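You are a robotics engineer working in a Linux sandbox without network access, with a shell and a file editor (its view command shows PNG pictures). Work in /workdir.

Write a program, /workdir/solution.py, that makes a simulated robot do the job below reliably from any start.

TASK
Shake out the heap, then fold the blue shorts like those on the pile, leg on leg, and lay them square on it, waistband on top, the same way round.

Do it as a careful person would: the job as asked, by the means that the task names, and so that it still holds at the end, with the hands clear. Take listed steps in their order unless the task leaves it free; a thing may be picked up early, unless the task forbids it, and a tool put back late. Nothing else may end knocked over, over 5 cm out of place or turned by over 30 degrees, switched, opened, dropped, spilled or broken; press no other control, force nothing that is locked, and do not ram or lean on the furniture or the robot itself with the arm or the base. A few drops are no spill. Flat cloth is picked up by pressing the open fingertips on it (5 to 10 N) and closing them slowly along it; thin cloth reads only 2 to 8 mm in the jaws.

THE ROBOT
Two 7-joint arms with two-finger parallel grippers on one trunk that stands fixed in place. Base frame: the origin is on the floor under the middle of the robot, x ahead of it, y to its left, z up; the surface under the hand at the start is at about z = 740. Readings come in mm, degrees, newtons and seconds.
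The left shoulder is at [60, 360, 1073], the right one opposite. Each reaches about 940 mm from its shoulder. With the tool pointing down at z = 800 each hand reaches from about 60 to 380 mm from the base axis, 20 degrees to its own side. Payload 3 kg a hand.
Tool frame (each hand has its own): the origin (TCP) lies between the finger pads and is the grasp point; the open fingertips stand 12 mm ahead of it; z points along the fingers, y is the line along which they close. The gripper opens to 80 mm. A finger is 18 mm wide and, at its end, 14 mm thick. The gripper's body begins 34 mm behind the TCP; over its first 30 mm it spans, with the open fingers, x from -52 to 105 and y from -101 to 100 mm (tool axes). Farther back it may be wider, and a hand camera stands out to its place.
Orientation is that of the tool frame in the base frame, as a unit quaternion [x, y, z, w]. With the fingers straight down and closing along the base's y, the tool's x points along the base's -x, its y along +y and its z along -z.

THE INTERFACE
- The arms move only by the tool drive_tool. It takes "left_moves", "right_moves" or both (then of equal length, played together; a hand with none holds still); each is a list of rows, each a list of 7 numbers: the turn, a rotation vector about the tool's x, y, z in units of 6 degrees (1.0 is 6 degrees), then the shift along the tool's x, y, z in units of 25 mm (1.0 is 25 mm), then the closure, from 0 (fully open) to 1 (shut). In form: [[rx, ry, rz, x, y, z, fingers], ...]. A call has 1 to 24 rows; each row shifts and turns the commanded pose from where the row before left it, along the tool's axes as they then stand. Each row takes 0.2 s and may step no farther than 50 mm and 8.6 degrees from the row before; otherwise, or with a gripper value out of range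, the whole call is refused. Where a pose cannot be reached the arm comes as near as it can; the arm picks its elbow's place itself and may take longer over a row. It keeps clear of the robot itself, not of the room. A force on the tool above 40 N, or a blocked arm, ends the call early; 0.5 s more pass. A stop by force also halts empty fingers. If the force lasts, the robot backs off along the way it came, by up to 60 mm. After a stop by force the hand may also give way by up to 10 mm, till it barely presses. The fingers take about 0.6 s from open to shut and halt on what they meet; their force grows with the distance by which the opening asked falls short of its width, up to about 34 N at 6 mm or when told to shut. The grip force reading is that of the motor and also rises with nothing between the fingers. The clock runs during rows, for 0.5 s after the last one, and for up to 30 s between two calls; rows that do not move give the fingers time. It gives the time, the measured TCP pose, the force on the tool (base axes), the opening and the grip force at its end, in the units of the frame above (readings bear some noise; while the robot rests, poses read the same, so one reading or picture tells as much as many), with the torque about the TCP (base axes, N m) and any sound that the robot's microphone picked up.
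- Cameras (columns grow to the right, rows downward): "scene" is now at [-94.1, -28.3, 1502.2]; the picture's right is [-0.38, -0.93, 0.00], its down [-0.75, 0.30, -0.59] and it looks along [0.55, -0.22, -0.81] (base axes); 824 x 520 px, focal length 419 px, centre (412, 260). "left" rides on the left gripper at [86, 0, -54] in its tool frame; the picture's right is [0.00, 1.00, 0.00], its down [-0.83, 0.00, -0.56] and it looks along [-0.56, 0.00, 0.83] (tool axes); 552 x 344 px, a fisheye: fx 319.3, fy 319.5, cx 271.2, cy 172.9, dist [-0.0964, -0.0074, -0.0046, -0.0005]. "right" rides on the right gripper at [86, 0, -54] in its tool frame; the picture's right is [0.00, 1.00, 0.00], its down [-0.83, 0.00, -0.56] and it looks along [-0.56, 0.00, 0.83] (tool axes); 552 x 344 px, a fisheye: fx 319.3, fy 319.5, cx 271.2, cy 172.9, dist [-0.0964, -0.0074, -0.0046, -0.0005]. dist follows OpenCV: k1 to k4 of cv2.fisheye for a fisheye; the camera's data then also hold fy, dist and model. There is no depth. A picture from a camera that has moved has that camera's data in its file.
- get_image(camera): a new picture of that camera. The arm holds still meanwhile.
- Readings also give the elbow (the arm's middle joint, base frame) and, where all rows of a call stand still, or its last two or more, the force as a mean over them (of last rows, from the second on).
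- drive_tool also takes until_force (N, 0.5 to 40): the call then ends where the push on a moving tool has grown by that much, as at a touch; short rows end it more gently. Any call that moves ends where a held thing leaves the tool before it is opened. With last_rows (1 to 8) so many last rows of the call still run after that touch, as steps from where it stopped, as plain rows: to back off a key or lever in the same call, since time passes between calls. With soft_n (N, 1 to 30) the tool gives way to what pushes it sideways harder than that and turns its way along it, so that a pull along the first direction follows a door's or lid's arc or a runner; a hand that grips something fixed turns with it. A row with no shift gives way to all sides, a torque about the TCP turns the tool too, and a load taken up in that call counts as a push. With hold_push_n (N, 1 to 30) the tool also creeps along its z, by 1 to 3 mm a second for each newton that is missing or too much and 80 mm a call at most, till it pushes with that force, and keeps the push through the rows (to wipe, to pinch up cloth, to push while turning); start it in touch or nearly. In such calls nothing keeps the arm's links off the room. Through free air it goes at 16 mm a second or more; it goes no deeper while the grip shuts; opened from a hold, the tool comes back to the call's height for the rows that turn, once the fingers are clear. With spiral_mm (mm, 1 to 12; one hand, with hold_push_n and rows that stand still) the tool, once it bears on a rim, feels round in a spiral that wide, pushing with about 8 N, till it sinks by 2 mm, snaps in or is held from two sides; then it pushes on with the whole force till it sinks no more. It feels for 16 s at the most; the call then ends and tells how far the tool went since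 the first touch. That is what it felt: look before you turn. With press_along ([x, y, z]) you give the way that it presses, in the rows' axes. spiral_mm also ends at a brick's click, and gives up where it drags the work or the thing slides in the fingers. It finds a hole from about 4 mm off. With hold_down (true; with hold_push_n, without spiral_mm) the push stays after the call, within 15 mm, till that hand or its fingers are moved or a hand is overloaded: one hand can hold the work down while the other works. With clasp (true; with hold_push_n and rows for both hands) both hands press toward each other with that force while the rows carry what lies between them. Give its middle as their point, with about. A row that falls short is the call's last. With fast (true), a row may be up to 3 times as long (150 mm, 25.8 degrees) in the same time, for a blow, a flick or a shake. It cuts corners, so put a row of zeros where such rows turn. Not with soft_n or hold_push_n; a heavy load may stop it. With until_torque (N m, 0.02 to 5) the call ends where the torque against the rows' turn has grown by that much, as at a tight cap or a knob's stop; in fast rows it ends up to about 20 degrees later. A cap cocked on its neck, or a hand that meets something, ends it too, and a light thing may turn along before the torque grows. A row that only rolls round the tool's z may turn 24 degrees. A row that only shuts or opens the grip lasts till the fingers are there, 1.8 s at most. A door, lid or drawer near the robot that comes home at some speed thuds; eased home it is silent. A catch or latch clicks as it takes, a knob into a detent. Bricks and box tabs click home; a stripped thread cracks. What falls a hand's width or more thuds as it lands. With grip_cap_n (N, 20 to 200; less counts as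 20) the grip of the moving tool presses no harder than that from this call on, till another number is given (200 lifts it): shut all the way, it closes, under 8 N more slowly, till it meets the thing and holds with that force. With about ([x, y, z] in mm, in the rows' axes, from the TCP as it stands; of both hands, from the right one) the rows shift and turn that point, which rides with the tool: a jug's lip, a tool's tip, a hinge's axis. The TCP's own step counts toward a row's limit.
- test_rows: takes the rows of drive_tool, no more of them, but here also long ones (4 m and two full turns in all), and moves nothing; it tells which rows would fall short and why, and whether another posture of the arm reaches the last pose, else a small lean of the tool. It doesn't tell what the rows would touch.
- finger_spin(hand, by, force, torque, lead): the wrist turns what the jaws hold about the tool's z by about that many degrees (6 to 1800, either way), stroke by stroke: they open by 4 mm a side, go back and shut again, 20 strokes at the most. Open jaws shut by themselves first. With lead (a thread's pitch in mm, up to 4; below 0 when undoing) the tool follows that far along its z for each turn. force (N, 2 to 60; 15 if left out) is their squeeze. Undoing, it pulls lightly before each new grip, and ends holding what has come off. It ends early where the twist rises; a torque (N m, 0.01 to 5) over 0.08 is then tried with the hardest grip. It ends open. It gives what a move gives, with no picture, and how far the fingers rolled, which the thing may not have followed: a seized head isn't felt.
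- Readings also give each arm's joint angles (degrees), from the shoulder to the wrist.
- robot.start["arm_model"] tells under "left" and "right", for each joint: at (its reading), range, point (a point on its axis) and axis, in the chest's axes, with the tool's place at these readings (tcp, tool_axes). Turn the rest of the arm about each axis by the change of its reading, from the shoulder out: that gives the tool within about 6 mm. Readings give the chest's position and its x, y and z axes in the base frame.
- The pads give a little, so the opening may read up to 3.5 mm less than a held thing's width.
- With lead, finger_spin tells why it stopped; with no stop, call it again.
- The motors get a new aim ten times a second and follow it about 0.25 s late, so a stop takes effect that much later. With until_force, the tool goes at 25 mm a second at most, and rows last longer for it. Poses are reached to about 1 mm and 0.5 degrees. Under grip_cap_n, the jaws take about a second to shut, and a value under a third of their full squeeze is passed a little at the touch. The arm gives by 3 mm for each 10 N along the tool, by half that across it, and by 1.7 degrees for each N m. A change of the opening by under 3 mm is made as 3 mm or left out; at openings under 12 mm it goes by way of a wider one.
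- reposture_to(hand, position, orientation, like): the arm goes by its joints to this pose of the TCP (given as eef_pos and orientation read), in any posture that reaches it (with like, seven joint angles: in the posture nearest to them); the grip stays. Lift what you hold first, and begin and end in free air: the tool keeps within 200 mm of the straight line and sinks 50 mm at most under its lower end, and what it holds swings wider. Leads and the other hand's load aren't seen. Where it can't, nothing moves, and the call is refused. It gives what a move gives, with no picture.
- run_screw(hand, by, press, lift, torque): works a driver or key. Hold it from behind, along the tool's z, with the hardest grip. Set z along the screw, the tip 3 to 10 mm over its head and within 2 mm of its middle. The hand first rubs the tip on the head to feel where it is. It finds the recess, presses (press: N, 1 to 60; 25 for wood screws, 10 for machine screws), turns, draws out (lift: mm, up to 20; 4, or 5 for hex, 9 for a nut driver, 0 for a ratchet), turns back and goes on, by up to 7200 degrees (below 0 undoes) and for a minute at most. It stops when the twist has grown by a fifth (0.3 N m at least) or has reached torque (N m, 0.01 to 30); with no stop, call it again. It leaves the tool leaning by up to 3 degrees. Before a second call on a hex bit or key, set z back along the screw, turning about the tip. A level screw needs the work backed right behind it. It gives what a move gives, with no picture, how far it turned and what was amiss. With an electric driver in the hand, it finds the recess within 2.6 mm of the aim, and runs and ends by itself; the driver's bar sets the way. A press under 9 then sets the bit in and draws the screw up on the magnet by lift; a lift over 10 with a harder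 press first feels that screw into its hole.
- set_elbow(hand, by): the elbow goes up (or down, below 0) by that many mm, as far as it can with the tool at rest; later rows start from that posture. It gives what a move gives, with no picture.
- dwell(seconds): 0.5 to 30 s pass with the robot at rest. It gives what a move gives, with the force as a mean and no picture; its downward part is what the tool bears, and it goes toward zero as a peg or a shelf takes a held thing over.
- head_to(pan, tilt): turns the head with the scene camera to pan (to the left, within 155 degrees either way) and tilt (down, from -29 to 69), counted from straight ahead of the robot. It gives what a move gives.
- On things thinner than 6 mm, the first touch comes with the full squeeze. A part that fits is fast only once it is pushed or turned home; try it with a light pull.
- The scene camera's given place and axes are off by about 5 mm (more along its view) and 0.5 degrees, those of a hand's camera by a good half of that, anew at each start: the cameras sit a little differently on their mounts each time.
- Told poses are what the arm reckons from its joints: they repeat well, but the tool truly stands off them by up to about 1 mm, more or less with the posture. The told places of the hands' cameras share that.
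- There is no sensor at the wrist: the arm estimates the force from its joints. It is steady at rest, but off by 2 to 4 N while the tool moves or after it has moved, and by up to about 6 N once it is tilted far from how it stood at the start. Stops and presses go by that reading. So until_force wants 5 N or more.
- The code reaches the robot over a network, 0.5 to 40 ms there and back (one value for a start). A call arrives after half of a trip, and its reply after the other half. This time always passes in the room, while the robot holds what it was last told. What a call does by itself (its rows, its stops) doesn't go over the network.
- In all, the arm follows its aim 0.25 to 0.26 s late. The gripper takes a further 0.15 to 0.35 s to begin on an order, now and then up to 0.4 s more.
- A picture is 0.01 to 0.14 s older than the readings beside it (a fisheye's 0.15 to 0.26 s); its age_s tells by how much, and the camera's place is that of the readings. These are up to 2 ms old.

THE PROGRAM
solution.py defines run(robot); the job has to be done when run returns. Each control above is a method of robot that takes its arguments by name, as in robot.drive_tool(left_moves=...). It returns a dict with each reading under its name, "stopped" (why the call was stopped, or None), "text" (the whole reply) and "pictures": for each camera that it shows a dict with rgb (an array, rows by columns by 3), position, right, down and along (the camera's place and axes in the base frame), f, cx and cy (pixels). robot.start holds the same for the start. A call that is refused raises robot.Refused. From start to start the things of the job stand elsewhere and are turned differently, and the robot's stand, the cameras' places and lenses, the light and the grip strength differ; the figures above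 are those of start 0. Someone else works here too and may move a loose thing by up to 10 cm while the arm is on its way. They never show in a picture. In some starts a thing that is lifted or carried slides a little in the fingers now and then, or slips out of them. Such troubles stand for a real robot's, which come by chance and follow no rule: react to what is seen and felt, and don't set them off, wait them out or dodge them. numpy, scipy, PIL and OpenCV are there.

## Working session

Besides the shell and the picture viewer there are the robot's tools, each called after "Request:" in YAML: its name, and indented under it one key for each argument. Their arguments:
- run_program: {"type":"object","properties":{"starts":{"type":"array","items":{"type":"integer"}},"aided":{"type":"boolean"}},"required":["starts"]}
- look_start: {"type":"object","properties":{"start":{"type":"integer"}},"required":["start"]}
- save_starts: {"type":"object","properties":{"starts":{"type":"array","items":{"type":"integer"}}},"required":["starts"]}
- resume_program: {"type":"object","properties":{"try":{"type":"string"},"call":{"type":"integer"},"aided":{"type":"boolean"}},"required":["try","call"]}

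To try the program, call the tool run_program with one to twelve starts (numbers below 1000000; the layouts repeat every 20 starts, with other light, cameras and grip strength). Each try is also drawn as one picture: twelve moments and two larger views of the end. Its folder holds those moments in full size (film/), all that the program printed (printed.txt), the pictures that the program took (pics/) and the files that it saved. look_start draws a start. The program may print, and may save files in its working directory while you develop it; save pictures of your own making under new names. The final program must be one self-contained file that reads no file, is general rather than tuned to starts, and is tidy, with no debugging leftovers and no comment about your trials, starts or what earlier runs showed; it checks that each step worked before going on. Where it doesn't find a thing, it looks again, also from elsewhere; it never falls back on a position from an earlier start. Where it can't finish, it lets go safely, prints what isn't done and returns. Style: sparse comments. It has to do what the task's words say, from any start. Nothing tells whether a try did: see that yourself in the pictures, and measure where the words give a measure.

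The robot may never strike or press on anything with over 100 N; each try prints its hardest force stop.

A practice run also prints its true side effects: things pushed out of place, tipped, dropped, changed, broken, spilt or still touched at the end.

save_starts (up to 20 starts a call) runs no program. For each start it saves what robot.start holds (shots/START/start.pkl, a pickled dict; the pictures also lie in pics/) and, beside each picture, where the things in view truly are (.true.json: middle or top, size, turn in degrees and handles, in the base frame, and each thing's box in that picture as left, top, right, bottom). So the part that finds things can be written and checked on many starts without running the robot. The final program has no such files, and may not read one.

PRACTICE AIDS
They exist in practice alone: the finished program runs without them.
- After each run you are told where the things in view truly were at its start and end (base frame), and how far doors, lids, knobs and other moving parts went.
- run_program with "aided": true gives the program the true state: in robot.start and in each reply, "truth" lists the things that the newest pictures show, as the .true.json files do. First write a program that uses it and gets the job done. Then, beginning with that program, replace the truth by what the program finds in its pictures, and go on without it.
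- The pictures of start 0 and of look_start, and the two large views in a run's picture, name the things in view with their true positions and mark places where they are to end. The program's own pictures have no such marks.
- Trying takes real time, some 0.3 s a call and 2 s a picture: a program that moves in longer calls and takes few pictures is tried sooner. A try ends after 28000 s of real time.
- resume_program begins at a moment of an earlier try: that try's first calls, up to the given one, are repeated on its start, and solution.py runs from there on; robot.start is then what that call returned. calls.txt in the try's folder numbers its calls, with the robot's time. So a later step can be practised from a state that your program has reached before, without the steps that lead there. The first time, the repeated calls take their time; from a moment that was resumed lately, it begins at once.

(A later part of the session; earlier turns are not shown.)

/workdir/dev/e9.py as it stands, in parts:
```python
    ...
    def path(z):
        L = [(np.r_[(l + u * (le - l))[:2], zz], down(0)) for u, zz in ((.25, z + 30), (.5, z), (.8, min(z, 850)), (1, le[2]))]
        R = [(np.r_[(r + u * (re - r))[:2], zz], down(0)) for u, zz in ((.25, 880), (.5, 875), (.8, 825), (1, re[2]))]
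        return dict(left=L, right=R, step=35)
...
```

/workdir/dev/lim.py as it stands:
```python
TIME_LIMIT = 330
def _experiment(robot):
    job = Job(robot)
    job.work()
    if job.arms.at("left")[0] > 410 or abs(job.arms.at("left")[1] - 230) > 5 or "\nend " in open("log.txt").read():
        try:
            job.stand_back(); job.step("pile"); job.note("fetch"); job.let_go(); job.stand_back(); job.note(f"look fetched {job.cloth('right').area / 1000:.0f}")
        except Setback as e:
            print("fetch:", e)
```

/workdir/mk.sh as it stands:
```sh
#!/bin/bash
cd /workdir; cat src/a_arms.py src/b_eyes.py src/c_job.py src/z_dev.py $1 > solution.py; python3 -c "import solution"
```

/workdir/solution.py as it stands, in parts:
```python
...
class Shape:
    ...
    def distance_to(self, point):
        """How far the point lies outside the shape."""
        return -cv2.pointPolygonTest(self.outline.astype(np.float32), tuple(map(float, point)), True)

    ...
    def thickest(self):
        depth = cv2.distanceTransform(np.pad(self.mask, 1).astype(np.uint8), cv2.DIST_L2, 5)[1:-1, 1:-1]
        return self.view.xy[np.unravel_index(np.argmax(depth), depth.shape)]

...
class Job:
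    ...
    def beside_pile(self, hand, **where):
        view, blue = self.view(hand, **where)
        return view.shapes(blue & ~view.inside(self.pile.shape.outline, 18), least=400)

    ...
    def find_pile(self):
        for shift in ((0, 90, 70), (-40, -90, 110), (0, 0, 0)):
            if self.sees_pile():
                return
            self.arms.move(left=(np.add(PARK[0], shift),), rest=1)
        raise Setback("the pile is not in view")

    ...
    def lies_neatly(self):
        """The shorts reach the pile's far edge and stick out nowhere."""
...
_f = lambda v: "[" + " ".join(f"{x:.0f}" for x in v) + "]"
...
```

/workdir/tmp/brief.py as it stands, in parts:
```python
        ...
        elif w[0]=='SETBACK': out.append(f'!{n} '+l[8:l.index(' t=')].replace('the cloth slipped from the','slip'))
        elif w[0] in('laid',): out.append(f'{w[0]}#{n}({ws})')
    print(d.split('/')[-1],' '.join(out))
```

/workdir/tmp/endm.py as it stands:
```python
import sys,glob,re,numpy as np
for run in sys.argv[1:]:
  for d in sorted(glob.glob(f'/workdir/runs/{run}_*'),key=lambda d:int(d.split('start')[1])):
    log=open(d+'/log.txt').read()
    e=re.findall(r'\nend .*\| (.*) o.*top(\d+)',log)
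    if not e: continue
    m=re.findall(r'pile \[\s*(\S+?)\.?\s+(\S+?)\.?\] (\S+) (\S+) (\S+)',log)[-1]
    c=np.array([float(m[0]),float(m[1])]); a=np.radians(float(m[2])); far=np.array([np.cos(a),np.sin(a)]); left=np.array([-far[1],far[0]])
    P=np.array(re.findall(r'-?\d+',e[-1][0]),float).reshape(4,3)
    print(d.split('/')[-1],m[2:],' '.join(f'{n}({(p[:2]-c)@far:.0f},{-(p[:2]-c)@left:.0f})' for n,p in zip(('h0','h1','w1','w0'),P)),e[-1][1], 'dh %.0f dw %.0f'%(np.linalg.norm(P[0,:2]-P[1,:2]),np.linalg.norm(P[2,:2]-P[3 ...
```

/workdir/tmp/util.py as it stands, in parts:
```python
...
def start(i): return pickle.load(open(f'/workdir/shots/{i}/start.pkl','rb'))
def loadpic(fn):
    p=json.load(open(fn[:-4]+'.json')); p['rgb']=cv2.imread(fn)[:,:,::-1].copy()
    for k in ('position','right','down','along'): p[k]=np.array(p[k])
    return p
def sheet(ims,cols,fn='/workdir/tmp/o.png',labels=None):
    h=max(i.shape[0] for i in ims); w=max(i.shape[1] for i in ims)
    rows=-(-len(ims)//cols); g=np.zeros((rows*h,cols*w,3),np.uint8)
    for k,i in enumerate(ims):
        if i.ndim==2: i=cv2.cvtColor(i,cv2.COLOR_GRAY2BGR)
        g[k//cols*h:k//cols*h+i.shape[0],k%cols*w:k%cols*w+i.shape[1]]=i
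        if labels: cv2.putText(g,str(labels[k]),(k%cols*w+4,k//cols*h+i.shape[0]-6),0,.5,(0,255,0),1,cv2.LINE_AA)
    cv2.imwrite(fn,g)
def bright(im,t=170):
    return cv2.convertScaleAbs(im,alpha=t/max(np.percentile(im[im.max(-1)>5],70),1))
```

```bash
cd /workdir/tmp; cat > w.py <<'E'
import sys,glob
from util import *
sys.path.insert(0,'/workdir'); import solution as S
ims=[]
for d,xy in (('026_start34',(782,-558)),('023_start6',(320,-368))):
  for f in sorted(glob.glob(f'/workdir/runs/{d}/pics/*right.png')):
    p=loadpic(f); y=p['right']; z=-0.56*p['down']+0.83*p['along']; x=np.cross(y,z); F=np.stack([x,y,z],1)
    tcp=p['position']-F@[86,0,-54]
    if np.linalg.norm(tcp[:2]-xy)<40 and tcp[2]<900:
        body=np.array([(a,b,-34) for a in (-52,105) for b in (-101,101)])
        print(f,tcp.round(),F.round(2).tolist(),(xy[0]+body@F[0]).round()); ims.append(bright(p['rgb'][:,:,::-1]))
sheet(ims,3)
E
python3 w.py
```

```text
/workdir/runs/026_start34/pics/091_right.png [ 794. -579.  852.] [[-0.96, -0.3, 0.04], [-0.3, 0.96, 0.01], [-0.04, 0.0, -1.0]] [860. 801. 710. 650.]
/workdir/runs/026_start34/pics/100_right.png [ 793. -580.  852.] [[-0.96, -0.29, 0.04], [-0.29, 0.96, 0.01], [-0.04, -0.0, -1.0]] [860. 801. 710. 651.]
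/workdir/runs/023_start6/pics/191_right.png [ 319. -386.  852.] [[0.76, -0.55, -0.35], [-0.52, -0.84, 0.19], [-0.39, 0.03, -0.92]] [347. 237. 467. 357.]
/workdir/runs/023_start6/pics/199_right.png [ 320. -384.  851.] [[0.76, -0.55, -0.35], [-0.51, -0.84, 0.19], [-0.4, 0.03, -0.92]] [347. 237. 467. 357.]
```

View /workdir/tmp/o.png

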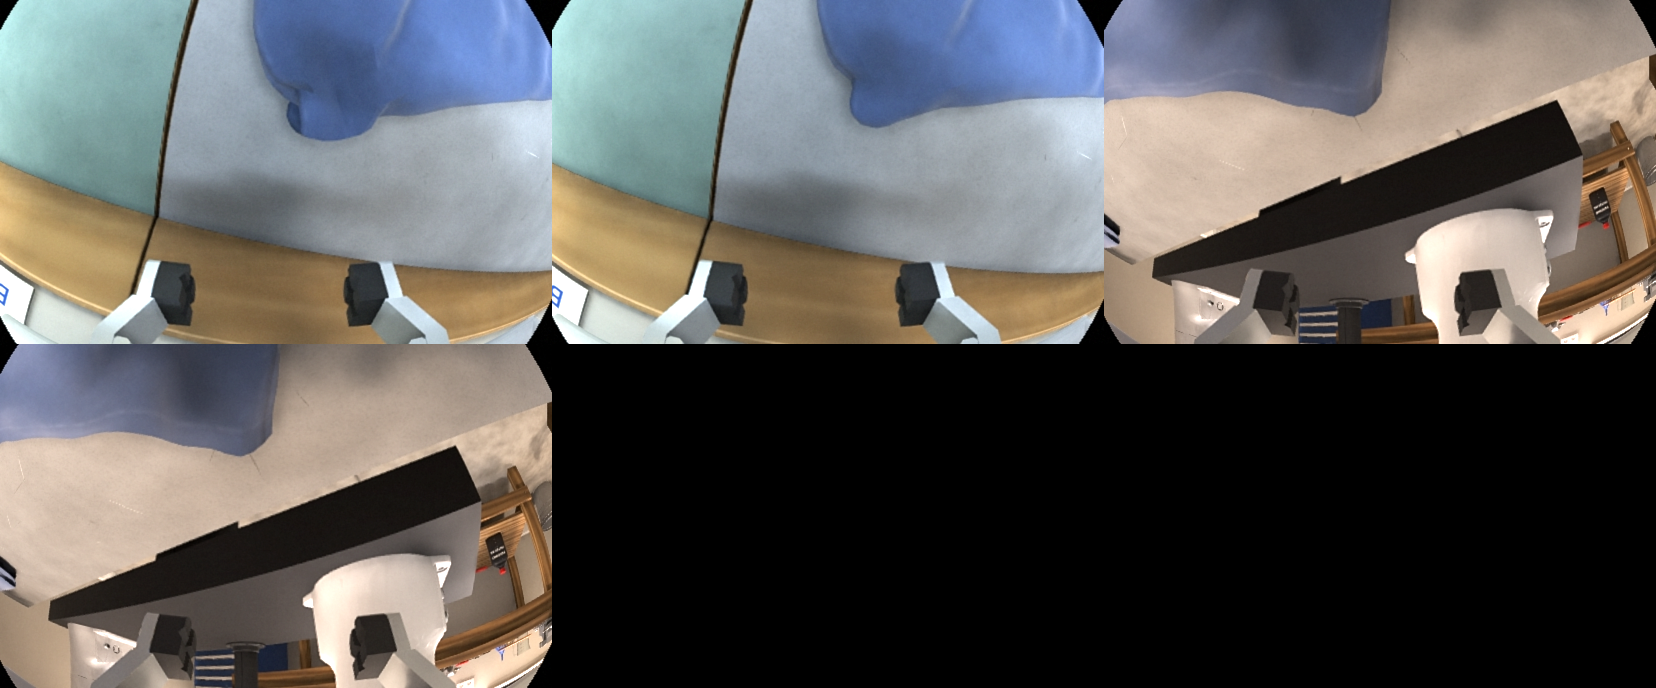

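```bash
cd /workdir; printf 'TIME_LIMIT = 800\nTIME_TO_REFOLD = 380\n' > dev/lim.py; ./mk.sh dev/lim.py; python3 -m pyflakes solution.py 2>/dev/null | head; cat > tmp/smoke.py <<'E'
import sys,glob
sys.path.insert(0,'/workdir')
from util import *
import solution as S, os
os.chdir('/tmp')
class R:
    class Refused(Exception): pass
    def __init__(s,ps): s.start=start(0); s.ps=ps
    def get_image(s,camera): return {'pictures':{camera:s.ps[camera].pop(0)}}
for d in sorted(glob.glob('/workdir/runs/026_*')):
    L=[loadpic(f) for f in sorted(glob.glob(d+'/pics/*left.png'))]; Rr=[loadpic(f) for f in sorted(glob.glob(d+'/pics/*right.png'))]
    ks=[i for i,p in enumerate(L) if p['position'][2]>1190 and p['along'][2]<-.97]
    if not ks: continue
    j=S.Job(R({'left':[L[1],L[ks[-1]+1],L[ks[-1]]],'right':[Rr[1]]})); j.arms.move=lambda **k:None
    j.find_pile(); sh=j.beside_pile('right')
    print(d[-7:],[round(s.area) for s in sh],round(j.pile.shape.distance_to(sh[0].middle)),sh[0].thickest(),j.lies_neatly(),S._f(S._S['lies_neatly']))
E
cd tmp; python3 smoke.py
```

```text
start20 [49408, 4080] 256 [ 459. -160.] False [3 -1 -7 -2 15 28]
start21 [45704, 2036] 198 [ 443. -160.] True [14 8 5 -1 16 19]
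start22 [45136] 203 [ 445. -160.] True [24 11 12 5 -11 13]
start23 [48892, 1768] 258 [ 459. -156.] False [25 3 12 3 9 36]
start25 [44012] 177 [ 471. -176.] True [16 9 17 -6 2 18]
start26 [45148] 181 [ 439. -170.] False [23 -2 23 10 -0 23]
start30 [49336, 4072] 231 [ 461. -158.] True [8 6 4 -3 -2 23]
start33 [48784, 1280] 176 [ 467. -162.] True [8 4 -3 4 8 15]
start35 [49492, 3656] 198 [ 457. -154.] True [8 9 -3 -7 2 22]
start38 [48172, 1872] 168 [ 457. -158.] True [15 9 9 -0 10 30]
```

Request:
run_program:
  starts: [40,41,42,43,44,45,46,47,48,49,50,51]
  aided: true

```text
start 40: the program ran to its end; ended at 566 s after 305 calls; force stops 0; side effects: none; picture: runs/027_start40/film.png
truly, at the start (base frame, mm): blue work shorts middle [463.0, -174.0, 774.0], its own corners (two of the hem, then the upper outer ends) [[484.0, -218.0, 741.0], [495.0, -106.0, 741.0], [501.0, -96.0, 766.0], [501.0, -213.0, 762.0]], the middle of its top edge [462.0, -91.0, 784.0], 18% lying open; folded work shorts middle [559.0, 233.0, 764.0], turned -88.0 degrees; folded work shorts middle [549.0, 229.0, 748.0], turned -90.0 degrees
truly, at the end (base frame, mm): blue work shorts middle [540.0, 254.0, 784.0], its own corners (two of the hem, then the upper outer ends) [[608.0, 90.0, 783.0], [529.0, 103.0, 773.0], [702.0, 210.0, 806.0], [694.0, 217.0, 789.0]], the middle of its top edge [688.0, 368.0, 803.0], 30% lying open; folded work shorts middle [558.0, 233.0, 764.0], turned -88.0 degrees; folded work shorts middle [549.0, 229.0, 748.0], turned -90.0 degrees
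Not done: the shorts do not lie neatly folded on the pile.

start 41: the program ran to its end; ended at 319 s after 178 calls; force stops 1, the hardest at 40 N; side effects: none; picture: runs/027_start41/film.png
truly, at the start (base frame, mm): blue work shorts middle [444.0, -144.0, 773.0], its own corners (two of the hem, then the upper outer ends) [[398.0, -134.0, 741.0], [407.0, -263.0, 741.0], [512.0, -262.0, 745.0], [537.0, -114.0, 742.0]], the middle of its top edge [464.0, -220.0, 741.0], 18% lying open; folded work shorts middle [498.0, 197.0, 764.0], turned -79.0 degrees; folded work shorts middle [492.0, 199.0, 748.0], turned -81.0 degrees
truly, at the end (base frame, mm): blue work shorts middle [481.0, 211.0, 782.0], its own corners (two of the hem, then the upper outer ends) [[587.0, 54.0, 782.0], [554.0, 57.0, 773.0], [640.0, 193.0, 792.0], [640.0, 184.0, 784.0]], the middle of its top edge [605.0, 357.0, 783.0], 31% lying open; folded work shorts middle [498.0, 197.0, 764.0], turned -79.0 degrees; folded work shorts middle [492.0, 199.0, 748.0], turned -81.0 degrees
Trying again: an edge lies out of reach.

start 42: the program ran to its end; ended at 248 s after 138 calls; force stops 0; side effects: none; picture: runs/027_start42/film.png
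truly, at the start (base frame, mm): blue work shorts middle [444.0, -144.0, 773.0], its own corners (two of the hem, then the upper outer ends) [[398.0, -134.0, 741.0], [407.0, -263.0, 741.0], [512.0, -262.0, 745.0], [537.0, -114.0, 742.0]], the middle of its top edge [464.0, -220.0, 741.0], 18% lying open; folded work shorts middle [510.0, 204.0, 764.0], turned -77.0 degrees; folded work shorts middle [502.0, 207.0, 748.0], turned -79.0 degrees
truly, at the end (base frame, mm): blue work shorts middle [493.0, 214.0, 782.0], its own corners (two of the hem, then the upper outer ends) [[592.0, 64.0, 781.0], [555.0, 66.0, 773.0], [662.0, 209.0, 797.0], [653.0, 197.0, 786.0]], the middle of its top edge [618.0, 369.0, 785.0], 32% lying open; folded work shorts middle [510.0, 204.0, 764.0], turned -77.0 degrees; folded work shorts middle [502.0, 207.0, 748.0], turned -79.0 degrees

start 43: the program ran to its end; ended at 570 s after 301 calls; force stops 0; side effects: none; picture: runs/027_start43/film.png
truly, at the start (base frame, mm): blue work shorts middle [463.0, -174.0, 774.0], its own corners (two of the hem, then the upper outer ends) [[484.0, -218.0, 741.0], [495.0, -105.0, 741.0], [501.0, -96.0, 766.0], [502.0, -213.0, 762.0]], the middle of its top edge [462.0, -90.0, 784.0], 18% lying open; folded work shorts middle [548.0, 244.0, 764.0], turned -86.0 degrees; folded work shorts middle [540.0, 243.0, 748.0], turned -87.0 degrees
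truly, at the end (base frame, mm): blue work shorts middle [528.0, 268.0, 783.0], its own corners (two of the hem, then the upper outer ends) [[578.0, 129.0, 775.0], [598.0, 113.0, 784.0], [685.0, 215.0, 788.0], [669.0, 233.0, 792.0]], the middle of its top edge [669.0, 406.0, 776.0], 31% lying open; folded work shorts middle [548.0, 245.0, 764.0], turned -86.0 degrees; folded work shorts middle [540.0, 243.0, 748.0], turned -87.0 degrees

start 44: the program ran to its end; ended at 491 s after 263 calls; force stops 4, the hardest at 40 N; side effects: none; picture: runs/027_start44/film.png
truly, at the start (base frame, mm): blue work shorts middle [456.0, -185.0, 773.0], its own corners (two of the hem, then the upper outer ends) [[502.0, -196.0, 741.0], [493.0, -67.0, 741.0], [388.0, -67.0, 745.0], [363.0, -216.0, 742.0]], the middle of its top edge [436.0, -110.0, 741.0], 18% lying open; folded work shorts middle [499.0, 202.0, 764.0], turned -79.0 degrees; folded work shorts middle [492.0, 204.0, 748.0], turned -80.0 degrees
truly, at the end (base frame, mm): blue work shorts middle [482.0, 211.0, 782.0], its own corners (two of the hem, then the upper outer ends) [[578.0, 69.0, 787.0], [553.0, 42.0, 780.0], [649.0, 193.0, 797.0], [639.0, 195.0, 783.0]], the middle of its top edge [616.0, 358.0, 785.0], 32% lying open; folded work shorts middle [499.0, 202.0, 764.0], turned -79.0 degrees; folded work shorts middle [492.0, 204.0, 748.0], turned -80.0 degrees
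Trying again: the cloth slipped from the left hand.

start 45: the program ran to its end; ended at 207 s after 113 calls; force stops 0; side effects: none; picture: runs/027_start45/film.png
truly, at the start (base frame, mm): blue work shorts middle [456.0, -185.0, 773.0], its own corners (two of the hem, then the upper outer ends) [[502.0, -196.0, 741.0], [493.0, -67.0, 741.0], [388.0, -67.0, 745.0], [363.0, -216.0, 742.0]], the middle of its top edge [436.0, -110.0, 741.0], 18% lying open; folded work shorts middle [476.0, 155.0, 764.0], turned -93.0 degrees; folded work shorts middle [465.0, 154.0, 748.0], turned -95.0 degrees
truly, at the end (base frame, mm): blue work shorts middle [460.0, 186.0, 783.0], its own corners (two of the hem, then the upper outer ends) [[524.0, 28.0, 783.0], [506.0, 39.0, 774.0], [613.0, 131.0, 804.0], [610.0, 121.0, 789.0]], the middle of its top edge [614.0, 301.0, 778.0], 30% lying open; folded work shorts middle [476.0, 155.0, 764.0], turned -93.0 degrees; folded work shorts middle [465.0, 154.0, 748.0], turned -95.0 degrees

start 46: the program ran to its end; ended at 776 s after 398 calls; force stops 0; side effects: none; picture: runs/027_start46/film.png
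truly, at the start (base frame, mm): blue work shorts middle [444.0, -144.0, 773.0], its own corners (two of the hem, then the upper outer ends) [[398.0, -134.0, 741.0], [407.0, -263.0, 741.0], [512.0, -262.0, 745.0], [537.0, -114.0, 742.0]], the middle of its top edge [464.0, -220.0, 741.0], 18% lying open; folded work shorts middle [499.0, 172.0, 764.0], turned -100.0 degrees; folded work shorts middle [492.0, 178.0, 748.0], turned -101.0 degrees
truly, at the end (base frame, mm): blue work shorts middle [489.0, 193.0, 783.0], its own corners (two of the hem, then the upper outer ends) [[504.0, 12.0, 769.0], [492.0, 28.0, 774.0], [644.0, 136.0, 788.0], [631.0, 126.0, 783.0]], the middle of its top edge [651.0, 294.0, 776.0], 31% lying open; folded work shorts middle [499.0, 172.0, 764.0], turned -100.0 degrees; folded work shorts middle [492.0, 178.0, 748.0], turned -101.0 degrees
Trying again: the right hand fell short.
Trying again: the shorts still hang in a bunch.
Trying again: the shorts still hang in a bunch.
Trying again: the shorts still hang in a bunch.

start 47: the program ran to its end; ended at 272 s after 151 calls; force stops 0; side effects: none; picture: runs/027_start47/film.png
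truly, at the start (base frame, mm): blue work shorts middle [437.0, -156.0, 774.0], its own corners (two of the hem, then the upper outer ends) [[416.0, -112.0, 741.0], [405.0, -224.0, 741.0], [399.0, -234.0, 766.0], [399.0, -117.0, 762.0]], the middle of its top edge [438.0, -239.0, 784.0], 18% lying open; folded work shorts middle [492.0, 219.0, 764.0], turned -98.0 degrees; folded work shorts middle [483.0, 224.0, 748.0], turned -100.0 degrees
truly, at the end (base frame, mm): blue work shorts middle [479.0, 239.0, 782.0], its own corners (two of the hem, then the upper outer ends) [[500.0, 79.0, 773.0], [518.0, 71.0, 777.0], [622.0, 156.0, 785.0], [624.0, 192.0, 791.0]], the middle of its top edge [645.0, 338.0, 774.0], 32% lying open; folded work shorts middle [492.0, 219.0, 764.0], turned -98.0 degrees; folded work shorts middle [483.0, 224.0, 748.0], turned -100.0 degrees

start 48: the program ran to its end; ended at 341 s after 177 calls; force stops 0; side effects: none; picture: runs/027_start48/film.png
truly, at the start (base frame, mm): blue work shorts middle [456.0, -186.0, 773.0], its own corners (two of the hem, then the upper outer ends) [[502.0, -196.0, 741.0], [493.0, -67.0, 741.0], [388.0, -68.0, 745.0], [363.0, -216.0, 742.0]], the middle of its top edge [436.0, -110.0, 741.0], 18% lying open; folded work shorts middle [555.0, 174.0, 764.0], turned -92.0 degrees; folded work shorts middle [544.0, 172.0, 748.0], turned -93.0 degrees
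truly, at the end (base frame, mm): blue work shorts middle [536.0, 198.0, 782.0], its own corners (two of the hem, then the upper outer ends) [[592.0, 22.0, 789.0], [575.0, 30.0, 774.0], [696.0, 147.0, 793.0], [690.0, 143.0, 775.0]], the middle of its top edge [694.0, 316.0, 775.0], 32% lying open; folded work shorts middle [554.0, 175.0, 764.0], turned -92.0 degrees; folded work shorts middle [544.0, 172.0, 748.0], turned -93.0 degrees

start 49: the program ran to its end; ended at 849 s after 419 calls; force stops 0; side effects: none; picture: runs/027_start49/film.png
truly, at the start (base frame, mm): blue work shorts middle [456.0, -185.0, 773.0], its own corners (two of the hem, then the upper outer ends) [[502.0, -196.0, 741.0], [493.0, -67.0, 741.0], [388.0, -67.0, 745.0], [363.0, -216.0, 742.0]], the middle of its top edge [436.0, -110.0, 741.0], 18% lying open; folded work shorts middle [567.0, 196.0, 764.0], turned -81.0 degrees; folded work shorts middle [559.0, 197.0, 748.0], turned -82.0 degrees
truly, at the end (base frame, mm): blue work shorts middle [520.0, -301.0, 744.0], its own corners (two of the hem, then the upper outer ends) [[305.0, -597.0, 757.0], [279.0, -14.0, 756.0], [757.0, -107.0, 744.0], [751.0, -470.0, 761.0]], the middle of its top edge [747.0, -290.0, 744.0], 94% lying open; folded work shorts middle [567.0, 196.0, 764.0], turned -81.0 degrees; folded work shorts middle [559.0, 197.0, 748.0], turned -82.0 degrees
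Trying again: the shorts still hang in a bunch.
Trying again: an arm is too twisted to come near the trunk.
Trying again: an arm is too twisted to come near the trunk.
Not done: the shorts do not lie neatly folded on the pile.

start 50: the program ran to its end; ended at 204 s after 116 calls; force stops 0; side effects: none; picture: runs/027_start50/film.png
truly, at the start (base frame, mm): blue work shorts middle [463.0, -174.0, 774.0], its own corners (two of the hem, then the upper outer ends) [[484.0, -218.0, 741.0], [495.0, -105.0, 741.0], [501.0, -96.0, 766.0], [502.0, -213.0, 762.0]], the middle of its top edge [462.0, -90.0, 784.0], 18% lying open; folded work shorts middle [532.0, 216.0, 764.0], turned -93.0 degrees; folded work shorts middle [521.0, 216.0, 748.0], turned -95.0 degrees
truly, at the end (base frame, mm): blue work shorts middle [517.0, 242.0, 783.0], its own corners (two of the hem, then the upper outer ends) [[550.0, 82.0, 774.0], [586.0, 86.0, 778.0], [669.0, 177.0, 785.0], [676.0, 190.0, 787.0]], the middle of its top edge [683.0, 357.0, 778.0], 32% lying open; folded work shorts middle [532.0, 216.0, 764.0], turned -93.0 degrees; folded work shorts middle [521.0, 216.0, 748.0], turned -95.0 degrees

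start 51: the program ran to its end; ended at 436 s after 225 calls; force stops 0; side effects: none; picture: runs/027_start51/film.png
truly, at the start (base frame, mm): blue work shorts middle [463.0, -174.0, 774.0], its own corners (two of the hem, then the upper outer ends) [[484.0, -218.0, 741.0], [495.0, -105.0, 741.0], [501.0, -96.0, 766.0], [502.0, -213.0, 762.0]], the middle of its top edge [462.0, -90.0, 784.0], 18% lying open; folded work shorts middle [462.0, 190.0, 764.0], turned -85.0 degrees; folded work shorts middle [453.0, 189.0, 748.0], turned -86.0 degrees
truly, at the end (base frame, mm): blue work shorts middle [435.0, 206.0, 782.0], its own corners (two of the hem, then the upper outer ends) [[471.0, 19.0, 765.0], [485.0, 52.0, 785.0], [606.0, 174.0, 783.0], [607.0, 195.0, 791.0]], the middle of its top edge [579.0, 358.0, 780.0], 33% lying open; folded work shorts middle [462.0, 190.0, 764.0], turned -85.0 degrees; folded work shorts middle [453.0, 189.0, 748.0], turned -86.0 degrees
Not done: the shorts do not lie neatly folded on the pile.
```

```bash
cd /workdir/tmp; sed -i "s/elif w\[0\] in('laid',)/elif w[0] in('laid','fetch','nopile')/" brief.py; python3 brief.py 027 | cut -c1-250; python3 endm.py 027; python3 ends2.py 027
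```

```text
027_start40 
  #3 heap 48 .18 p5.7 t290 p7.3>4.3 t538 p4.3 p4.3 p3.8/4.3 s540 L=h1+12 R=h0+22 
  #50 tips 160 .66 p2.5/2.5 s331 L=w1+16 R=w0+19 
  #72 waist 210 [355 275 -18 210 467 327 222 185 469 331 241 187].9 p0.0/7.6 p7.5 p7.0/7.5>1.5/7.5 
  #97 legs 107 [452 107 185 223 247 281 11].45 p7.2 t335 p3.8 t536 p3.8 p3.6/3.8 s537 L=h1+59 R=h0+19 
  #144 tips 172 .71 p2.9/3.8 s350 L=w1+21 R=w0+24 
  #165 waist 195 [356 271 -9 195 466 322 227 178 459 298 184 185].83 p3.8/6.6>3.4/5.0 s539 L=h1+11 R=h0+25 
  #187 hems 188 .78 p2.1/2.7 s343 L=w1+21 R=w0+24 
  #209 waist 211 [352 281 -7 211 472 334 240 183 481 319 212 186].88 p3.0/3.9 s541 L=h1+16 R=h0+17 
  #231 hems 189 .79 p2.5/3.1 s336 L=w1+23 R=w0+24 
  #252 waist 214 [346 273 -12 214 471 332 238 182 472 331 232 183].9 p7.0/9.3 p3.3/4.8 p0.0/4.2 p4.0 p4.0 p3.6/4.0 
  #280 legs 110 [456 110 185 225 256 304 3].46 p11.1/10.0 p9.8/3.6>5.5/3.4 laid#296(4.8/3.4) END#304 [30 18 16 -5 -6 17]REJ top810
027_start41 
  #3 heap 47 .18 p7.9 t448 p7.2 p7.2 p3.2/7.2 s538 L=h0+20 R=h1+67 
  #35 tips 109 .42 
  #38 setback 109 .42 p7.6 t371 p4.7>2.9 t564 p2.9 p2.9/2.9 s542 L=w1+7 R=h0+18 
  #85 tips 149 .6 p4.0/0.0 p3.6 p3.6/1.8 s540 L=h1+2 R=h0+12 
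  #114 hems 185 .74 p2.5/2.5 s343 L=w1+12 R=w0+16 
  #135 waist 228 [370 282 -15 228 481 355 248 191 488 349 247 190].92 p2.9/2.9 
  #155 legs 118 [464 118 193 239 268 308 3].48 p10.8/4.0 laid#170(9.7/4.0) END#178 [12 9 5 -4 6 14] top807
027_start42 
  #3 heap 45 .18 p6.7 t408 p3.4 t556 p2.9 p2.7/2.9 s539 L=w1+12 R=h0+32 
  #51 tips 150 .62 p2.9/3.4 s540 L=h1+10 R=h0+17 
  #73 hems 175 .71 p7.3/9.7 p1.9/1.7 s320 L=w1+17 R=w0+21 
  #95 waist 224 [361 280 -6 224 475 353 244 189 484 346 254 188].93 p2.9/2.9 
  #114 legs 114 [457 114 192 235 263 302 4].47 p17.0 p9.4/5.5>7.6/5.2 laid#130(3.8/5.2) END#138 [20 8 15 -7 12 14] top813
027_start43 
  #3 heap 48 .18 p4.2 t266 p3.9 t596 p3.8 p3.1/3.8 s539 L=h0+2 R=h1+9 
  #50 tips 189 .78 p9.6/2.0 s343 L=w0+19 R=w1+19 
  #71 waist 222 [361 285 0 222 473 313 214 180 475 348 241 188].92 p3.6/3.9 s543 L=h0+21 R=h1+4 
  #93 hems 189 .78 p3.0/3.0 s333 L=w0+23 R=w1+16 
  #114 waist 228 [366 282 4 228 468 328 241 178 470 349 247 187].94 p7.9/9.9 p3.2/6.1 
  #134 legs 114 [467 114 184 236 263 309 2].47 p8.1/7.7>4.9/6.5 laid#149(4.8/4.2) END#157 [-3 10 -10 7 -9 12]REJ top808 p4.4 fetch#163(4.4) 
  #171 fetched 48 .19 p7.8 t265 p4.5 t580 p4.2 p4.5/4.2 s537 L=w0+15 R=h1+14 
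  #217 tips 133 .56 p4.0/3.2 s537 L=h0+21 R=h1+14 
  #239 hems 162 .67 p4.7/2.9 s345 L=w0+21 R=w1+20 
  #260 waist 221 [368 277 5 221 456 330 239 177 463 342 235 186].92 p2.3/3.5 
  #279 legs 113 [460 113 182 229 263 315 2].47 p7.7/7.2>7.0/3.9 laid#293(4.2/3.9) END#301 [12 12 -2 7 -8 15] top808
027_start44 
  #3 heap 44 .18 p4.7 t227 p4.7 t410 p4.3 t567 p2.5 p7.4/2.5>5.0/2.5 s537 L=h0+111 R=h1+23 
  #65 tips 164 .66 p0.0/4.3 p4.3 p0.0/4.3 p4.3 p4.3 p4.3 p5.3/4.3 p2.2/4.3 p2.2/4.3 s539 L=h0+88 R=w1+7 
  #103 hems 161 .64 p4.0 t323 p3.7 t539 p3.7 p7.8/3.7>4.0/3.7 s541 L=h1+44 R=h0+28 
  #149 tips 152 .61 p3.4/2.8 !162 slip left hand goal [500 -88 1310] [500 -472 1310] 
  #169 setback 60 .21 p4.7 t520 p4.0 p10.8/4.0 s544 L=h1+78 R=h0+81 
  #201 tips 164 .64 p3.7/4.7 s341 L=w1+17 R=w0+19 
  #222 waist 226 [367 286 -7 226 482 345 249 182 484 348 241 188].92 p8.1/3.1>2.8/3.1 
  #241 legs 119 [467 119 195 242 271 315 1].48 p12.1/9.0 laid#255(11.2/7.8) END#263 [23 3 15 -8 14 18] top806
027_start45 
  #3 heap 45 .18 p4.1 t262 p2.9 t454 p2.9 p2.5/2.9 s540 L=h1+117 R=h0+76 
  #49 tips 155 .62 p2.2/2.7 s341 L=w1+19 R=w0+17 
  #70 waist 223 [369 283 2 223 477 330 229 187 479 340 241 187].91 p7.4/12.9 p2.1/8.8 
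  #90 legs 117 [463 117 186 247 272 298 5].47 p7.0/3.8 laid#105(5.9/3.5) END#113 [10 11 9 7 -9 13] top809
027_start46 
  #3 heap 46 .18 p7.2 t419 p3.0 t556 p2.9 p2.9 p3.6/2.9 s540 L=w1+13 R=h0+26 
  #50 tips 151 .61 p3.8/2.9 s541 L=h1+6 R=h0+16 
  #72 hems 185 .75 p1.7/1.7 s319 L=w1+17 R=w0+17 
  #93 waist 226 [363 282 -10 226 478 346 242 185 486 353 261 190].93 p2.7/4.0 
  #113 legs 115 [464 115 189 235 258 294 4].47 p16.1 p8.4/6.7>8.0/3.6 laid#128(6.3/3.8) !130 the right hand fell short goal [369 48 805] 
  #138 setback 40 .17 p6.7 t151 
  #159 heap 48 .17 p7.8 t167 
  #180 heap 40 .14 p9.3 t138 
  #201 heap 45 .18 p9.9 t203 p3.0 t425 p3.2 t563 p3.2 p3.8/3.4 s540 L=h1+74 R=h0+16 
  #264 tips 156 .62 p3.2/3.2 s545 L=h1+93 R=w0+4 
  #286 hems 143 .58 p4.0 t388 p2.9 t557 p2.7 p2.7 p6.1/2.7>3.6/2.7 s544 L=h1+89 R=h0+15 
  #333 tips 169 .68 p8.0/2.3>1.9/2.1 s338 L=w1+18 R=w0+19 
  #355 waist 224 [357 284 -10 224 483 348 250 187 485 334 239 187].91 p2.3/3.2 
  #375 legs 117 [465 117 185 237 266 308 4].47 p9.3/4.8 laid#390(7.2/4.8) END#398 [25 3 10 -4 14 16] top811
027_start47 
  #3 heap 47 .18 p11.2 t264 p2.2 t406 p3.7 t517 p3.6 p3.2/3.6 s538 L=w0+4 R=h1+27 
  #65 tips 149 .59 p3.2/3.9 s539 L=h0+20 R=h1+25 
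  #87 hems 182 .74 p9.7/2.0 s347 L=w0+13 R=w1+18 
  #109 waist 232 [373 287 -6 232 478 347 250 187 480 331 226 189].94 p3.4/8.2 
  #128 legs 122 [464 122 194 248 278 320 2].5 p11.4/8.2>7.3/4.9 laid#143(6.6/4.1) END#151 [9 7 -0 1 8 12] top807
027_start48 
  #3 heap 44 .18 p8.4 t248 p3.8 t477 p3.2 p3.2/3.2 s541 L=w1+29 R=h0+37 
  #49 tips 125 .51 p4.2/3.6 s539 L=h1+7 R=h0+31 
  #71 hems 180 .74 p7.2/2.4>1.8/2.2 s321 L=w1+14 R=w0+18 
  #92 waist 202 [350 277 -2 202 475 338 249 188 471 297 186 190].83 p3.8/3.6 s542 L=h1+3 R=h0+50 
  #113 hems 183 .75 p7.0/2.6>1.8/2.6 s327 L=w1+20 R=w0+26 
  #135 waist 224 [361 287 6 224 475 333 245 178 481 341 235 189].92 p10.8/3.2 
  #154 legs 116 [460 116 185 241 272 306 2].48 p4.4/7.8 laid#169(4.2/7.4) END#177 [11 13 9 2 2 15] top809
027_start49 
  #3 heap 44 .18 p4.6 t250 p8.6 t584 p7.1 p3.4/7.1 s544 L=w1+18 R=h0+35 
  #49 tips 143 .58 p3.4/3.4 s540 L=h1+3 R=h0+28 
  #70 hems 179 .73 p1.9/3.0 s346 L=w1+17 R=w0+19 
  #91 waist 221 [361 284 -0 221 480 338 233 184 480 347 242 188].91 p2.9/8.9 
  #111 legs 115 [461 115 193 237 258 296 6].47 p10.4/6.6>9.8/3.8 laid#126(9.5/3.8) END#134 [3 12 5 -6 9 40]REJ top814 p6.2 fetch#140(6.2) 
  #148 fetched 45 .18 p10.1 t122 
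  #169 setback 44 .15 p3.8 t395 p3.4 t425 p4.1 t466 p3.8 p6.2/3.8>3.4/3.8 s546 L=h0+9 R=h1+116 
  #232 tips 162 .66 p6.8/3.7>3.0/3.4 
  #253 setback 108 .43 p9.8 t341 p3.4 t513 p3.1 p2.8/3.1 s536 L=h1+12 R=h0+58 
  #299 tips 181 .74 p3.2/3.5 
  #320 setback 123 .5 p6.7 t436 p4.4 t423 p3.7 t404 p3.8 t464 p3.4 p3.5/3.4 s544 L=h1+8 R=h0+65 
  #397 tips 178 .72 p3.5/4.8 s347 L=w1+15 R=w0+14
027_start50 
  #3 heap 49 .18 p8.2 t287 p3.0 t517 p3.0 p3.0 p3.3/3.0 s538 L=h0+10 R=h1+81 
  #51 tips 170 .69 p9.9/10.6 s350 L=w0+14 R=w1+9 
  #73 waist 226 [363 284 -8 226 481 347 250 180 474 331 248 185].94 p8.2/3.0>3.0/3.0 
  #93 legs 115 [470 115 194 230 258 296 6].48 p12.5/12.9 laid#108(6.3/12.2) END#116 [29 10 12 -1 -9 12] top808
027_start51 
  #3 heap 49 .18 p7.5 t271 p3.2 t583 p3.0 p3.0 p3.5/3.0 s540 L=w0+6 R=h1+10 
  #51 tips 143 .58 p3.2/4.0 s541 L=h0+15 R=h1+6 
  #72 hems 182 .74 p3.5/2.0 s331 L=w0+16 R=w1+21 
  #93 waist 223 [364 287 -1 223 479 318 219 180 475 346 252 183].92 p4.0/3.8 s543 L=h0+20 R=h1+16 
  #115 hems 198 .79 p2.5/2.5 s330 L=w0+16 R=w1+24 
  #137 waist 227 [361 294 -4 227 480 319 227 181 471 346 256 186].92 p3.0/4.0 s539 L=h0+22 R=h1+11 
  #160 hems 190 .76 p7.8/2.5>2.0/2.0 s328 L=w0+19 R=w1+27 
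  #182 waist 229 [362 286 -2 229 484 345 250 187 468 342 253 188].94 p4.2/6.0 
  #201 legs 115 [468 115 185 233 264 316 2].47 p12.5/7.0 laid#216(10.2/6.0) END#224 [15 18 13 1 16 25]REJ top800
027_start40 ('0.7', '275', '310') h0(186,301) h1(107,287) w1(282,182) w0(274,175) 810 dh 80 dw 11
027_start41 ('10.0', '271', '307') h0(201,312) h1(169,303) w1(277,184) w0(276,193) 807 dh 33 dw 9
027_start42 ('12.3', '271', '306') h0(184,308) h1(148,298) w1(283,181) w0(271,191) 813 dh 37 dw 15
027_start43 ('3.5', '270', '305') h0(158,273) h1(177,290) w1(270,194) w0(255,175) 808 dh 26 dw 24
027_start44 ('10.3', '273', '308') h0(189,300) h1(160,322) w1(281,190) w0(272,187) 806 dh 37 dw 10
027_start45 ('-3.8', '272', '308') h0(193,281) h1(174,271) w1(275,172) w0(273,182) 809 dh 21 dw 10
027_start46 ('-10.0', '269', '307') h0(163,307) h1(148,294) w1(279,161) w0(268,173) 811 dh 20 dw 16
027_start47 ('-8.8', '271', '305') h0(166,295) h1(185,300) w1(275,200) w0(271,164) 807 dh 20 dw 36
027_start48 ('-2.3', '269', '305') h0(179,306) h1(162,299) w1(278,177) w0(272,181) 809 dh 19 dw 7
027_start49 ('8.7', '269', '305') h0(195,311) h1(167,298) w1(268,194) w0(255,234) 814 dh 31 dw 43
027_start50 ('-4.0', '272', '308') h0(161,291) h1(196,285) w1(273,188) w0(279,175) 808 dh 36 dw 15
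027_start51 ('5.0', '276', '309') h0(131,330) h1(148,298) w1(279,187) w0(282,166) 800 dh 36 dw 21
```

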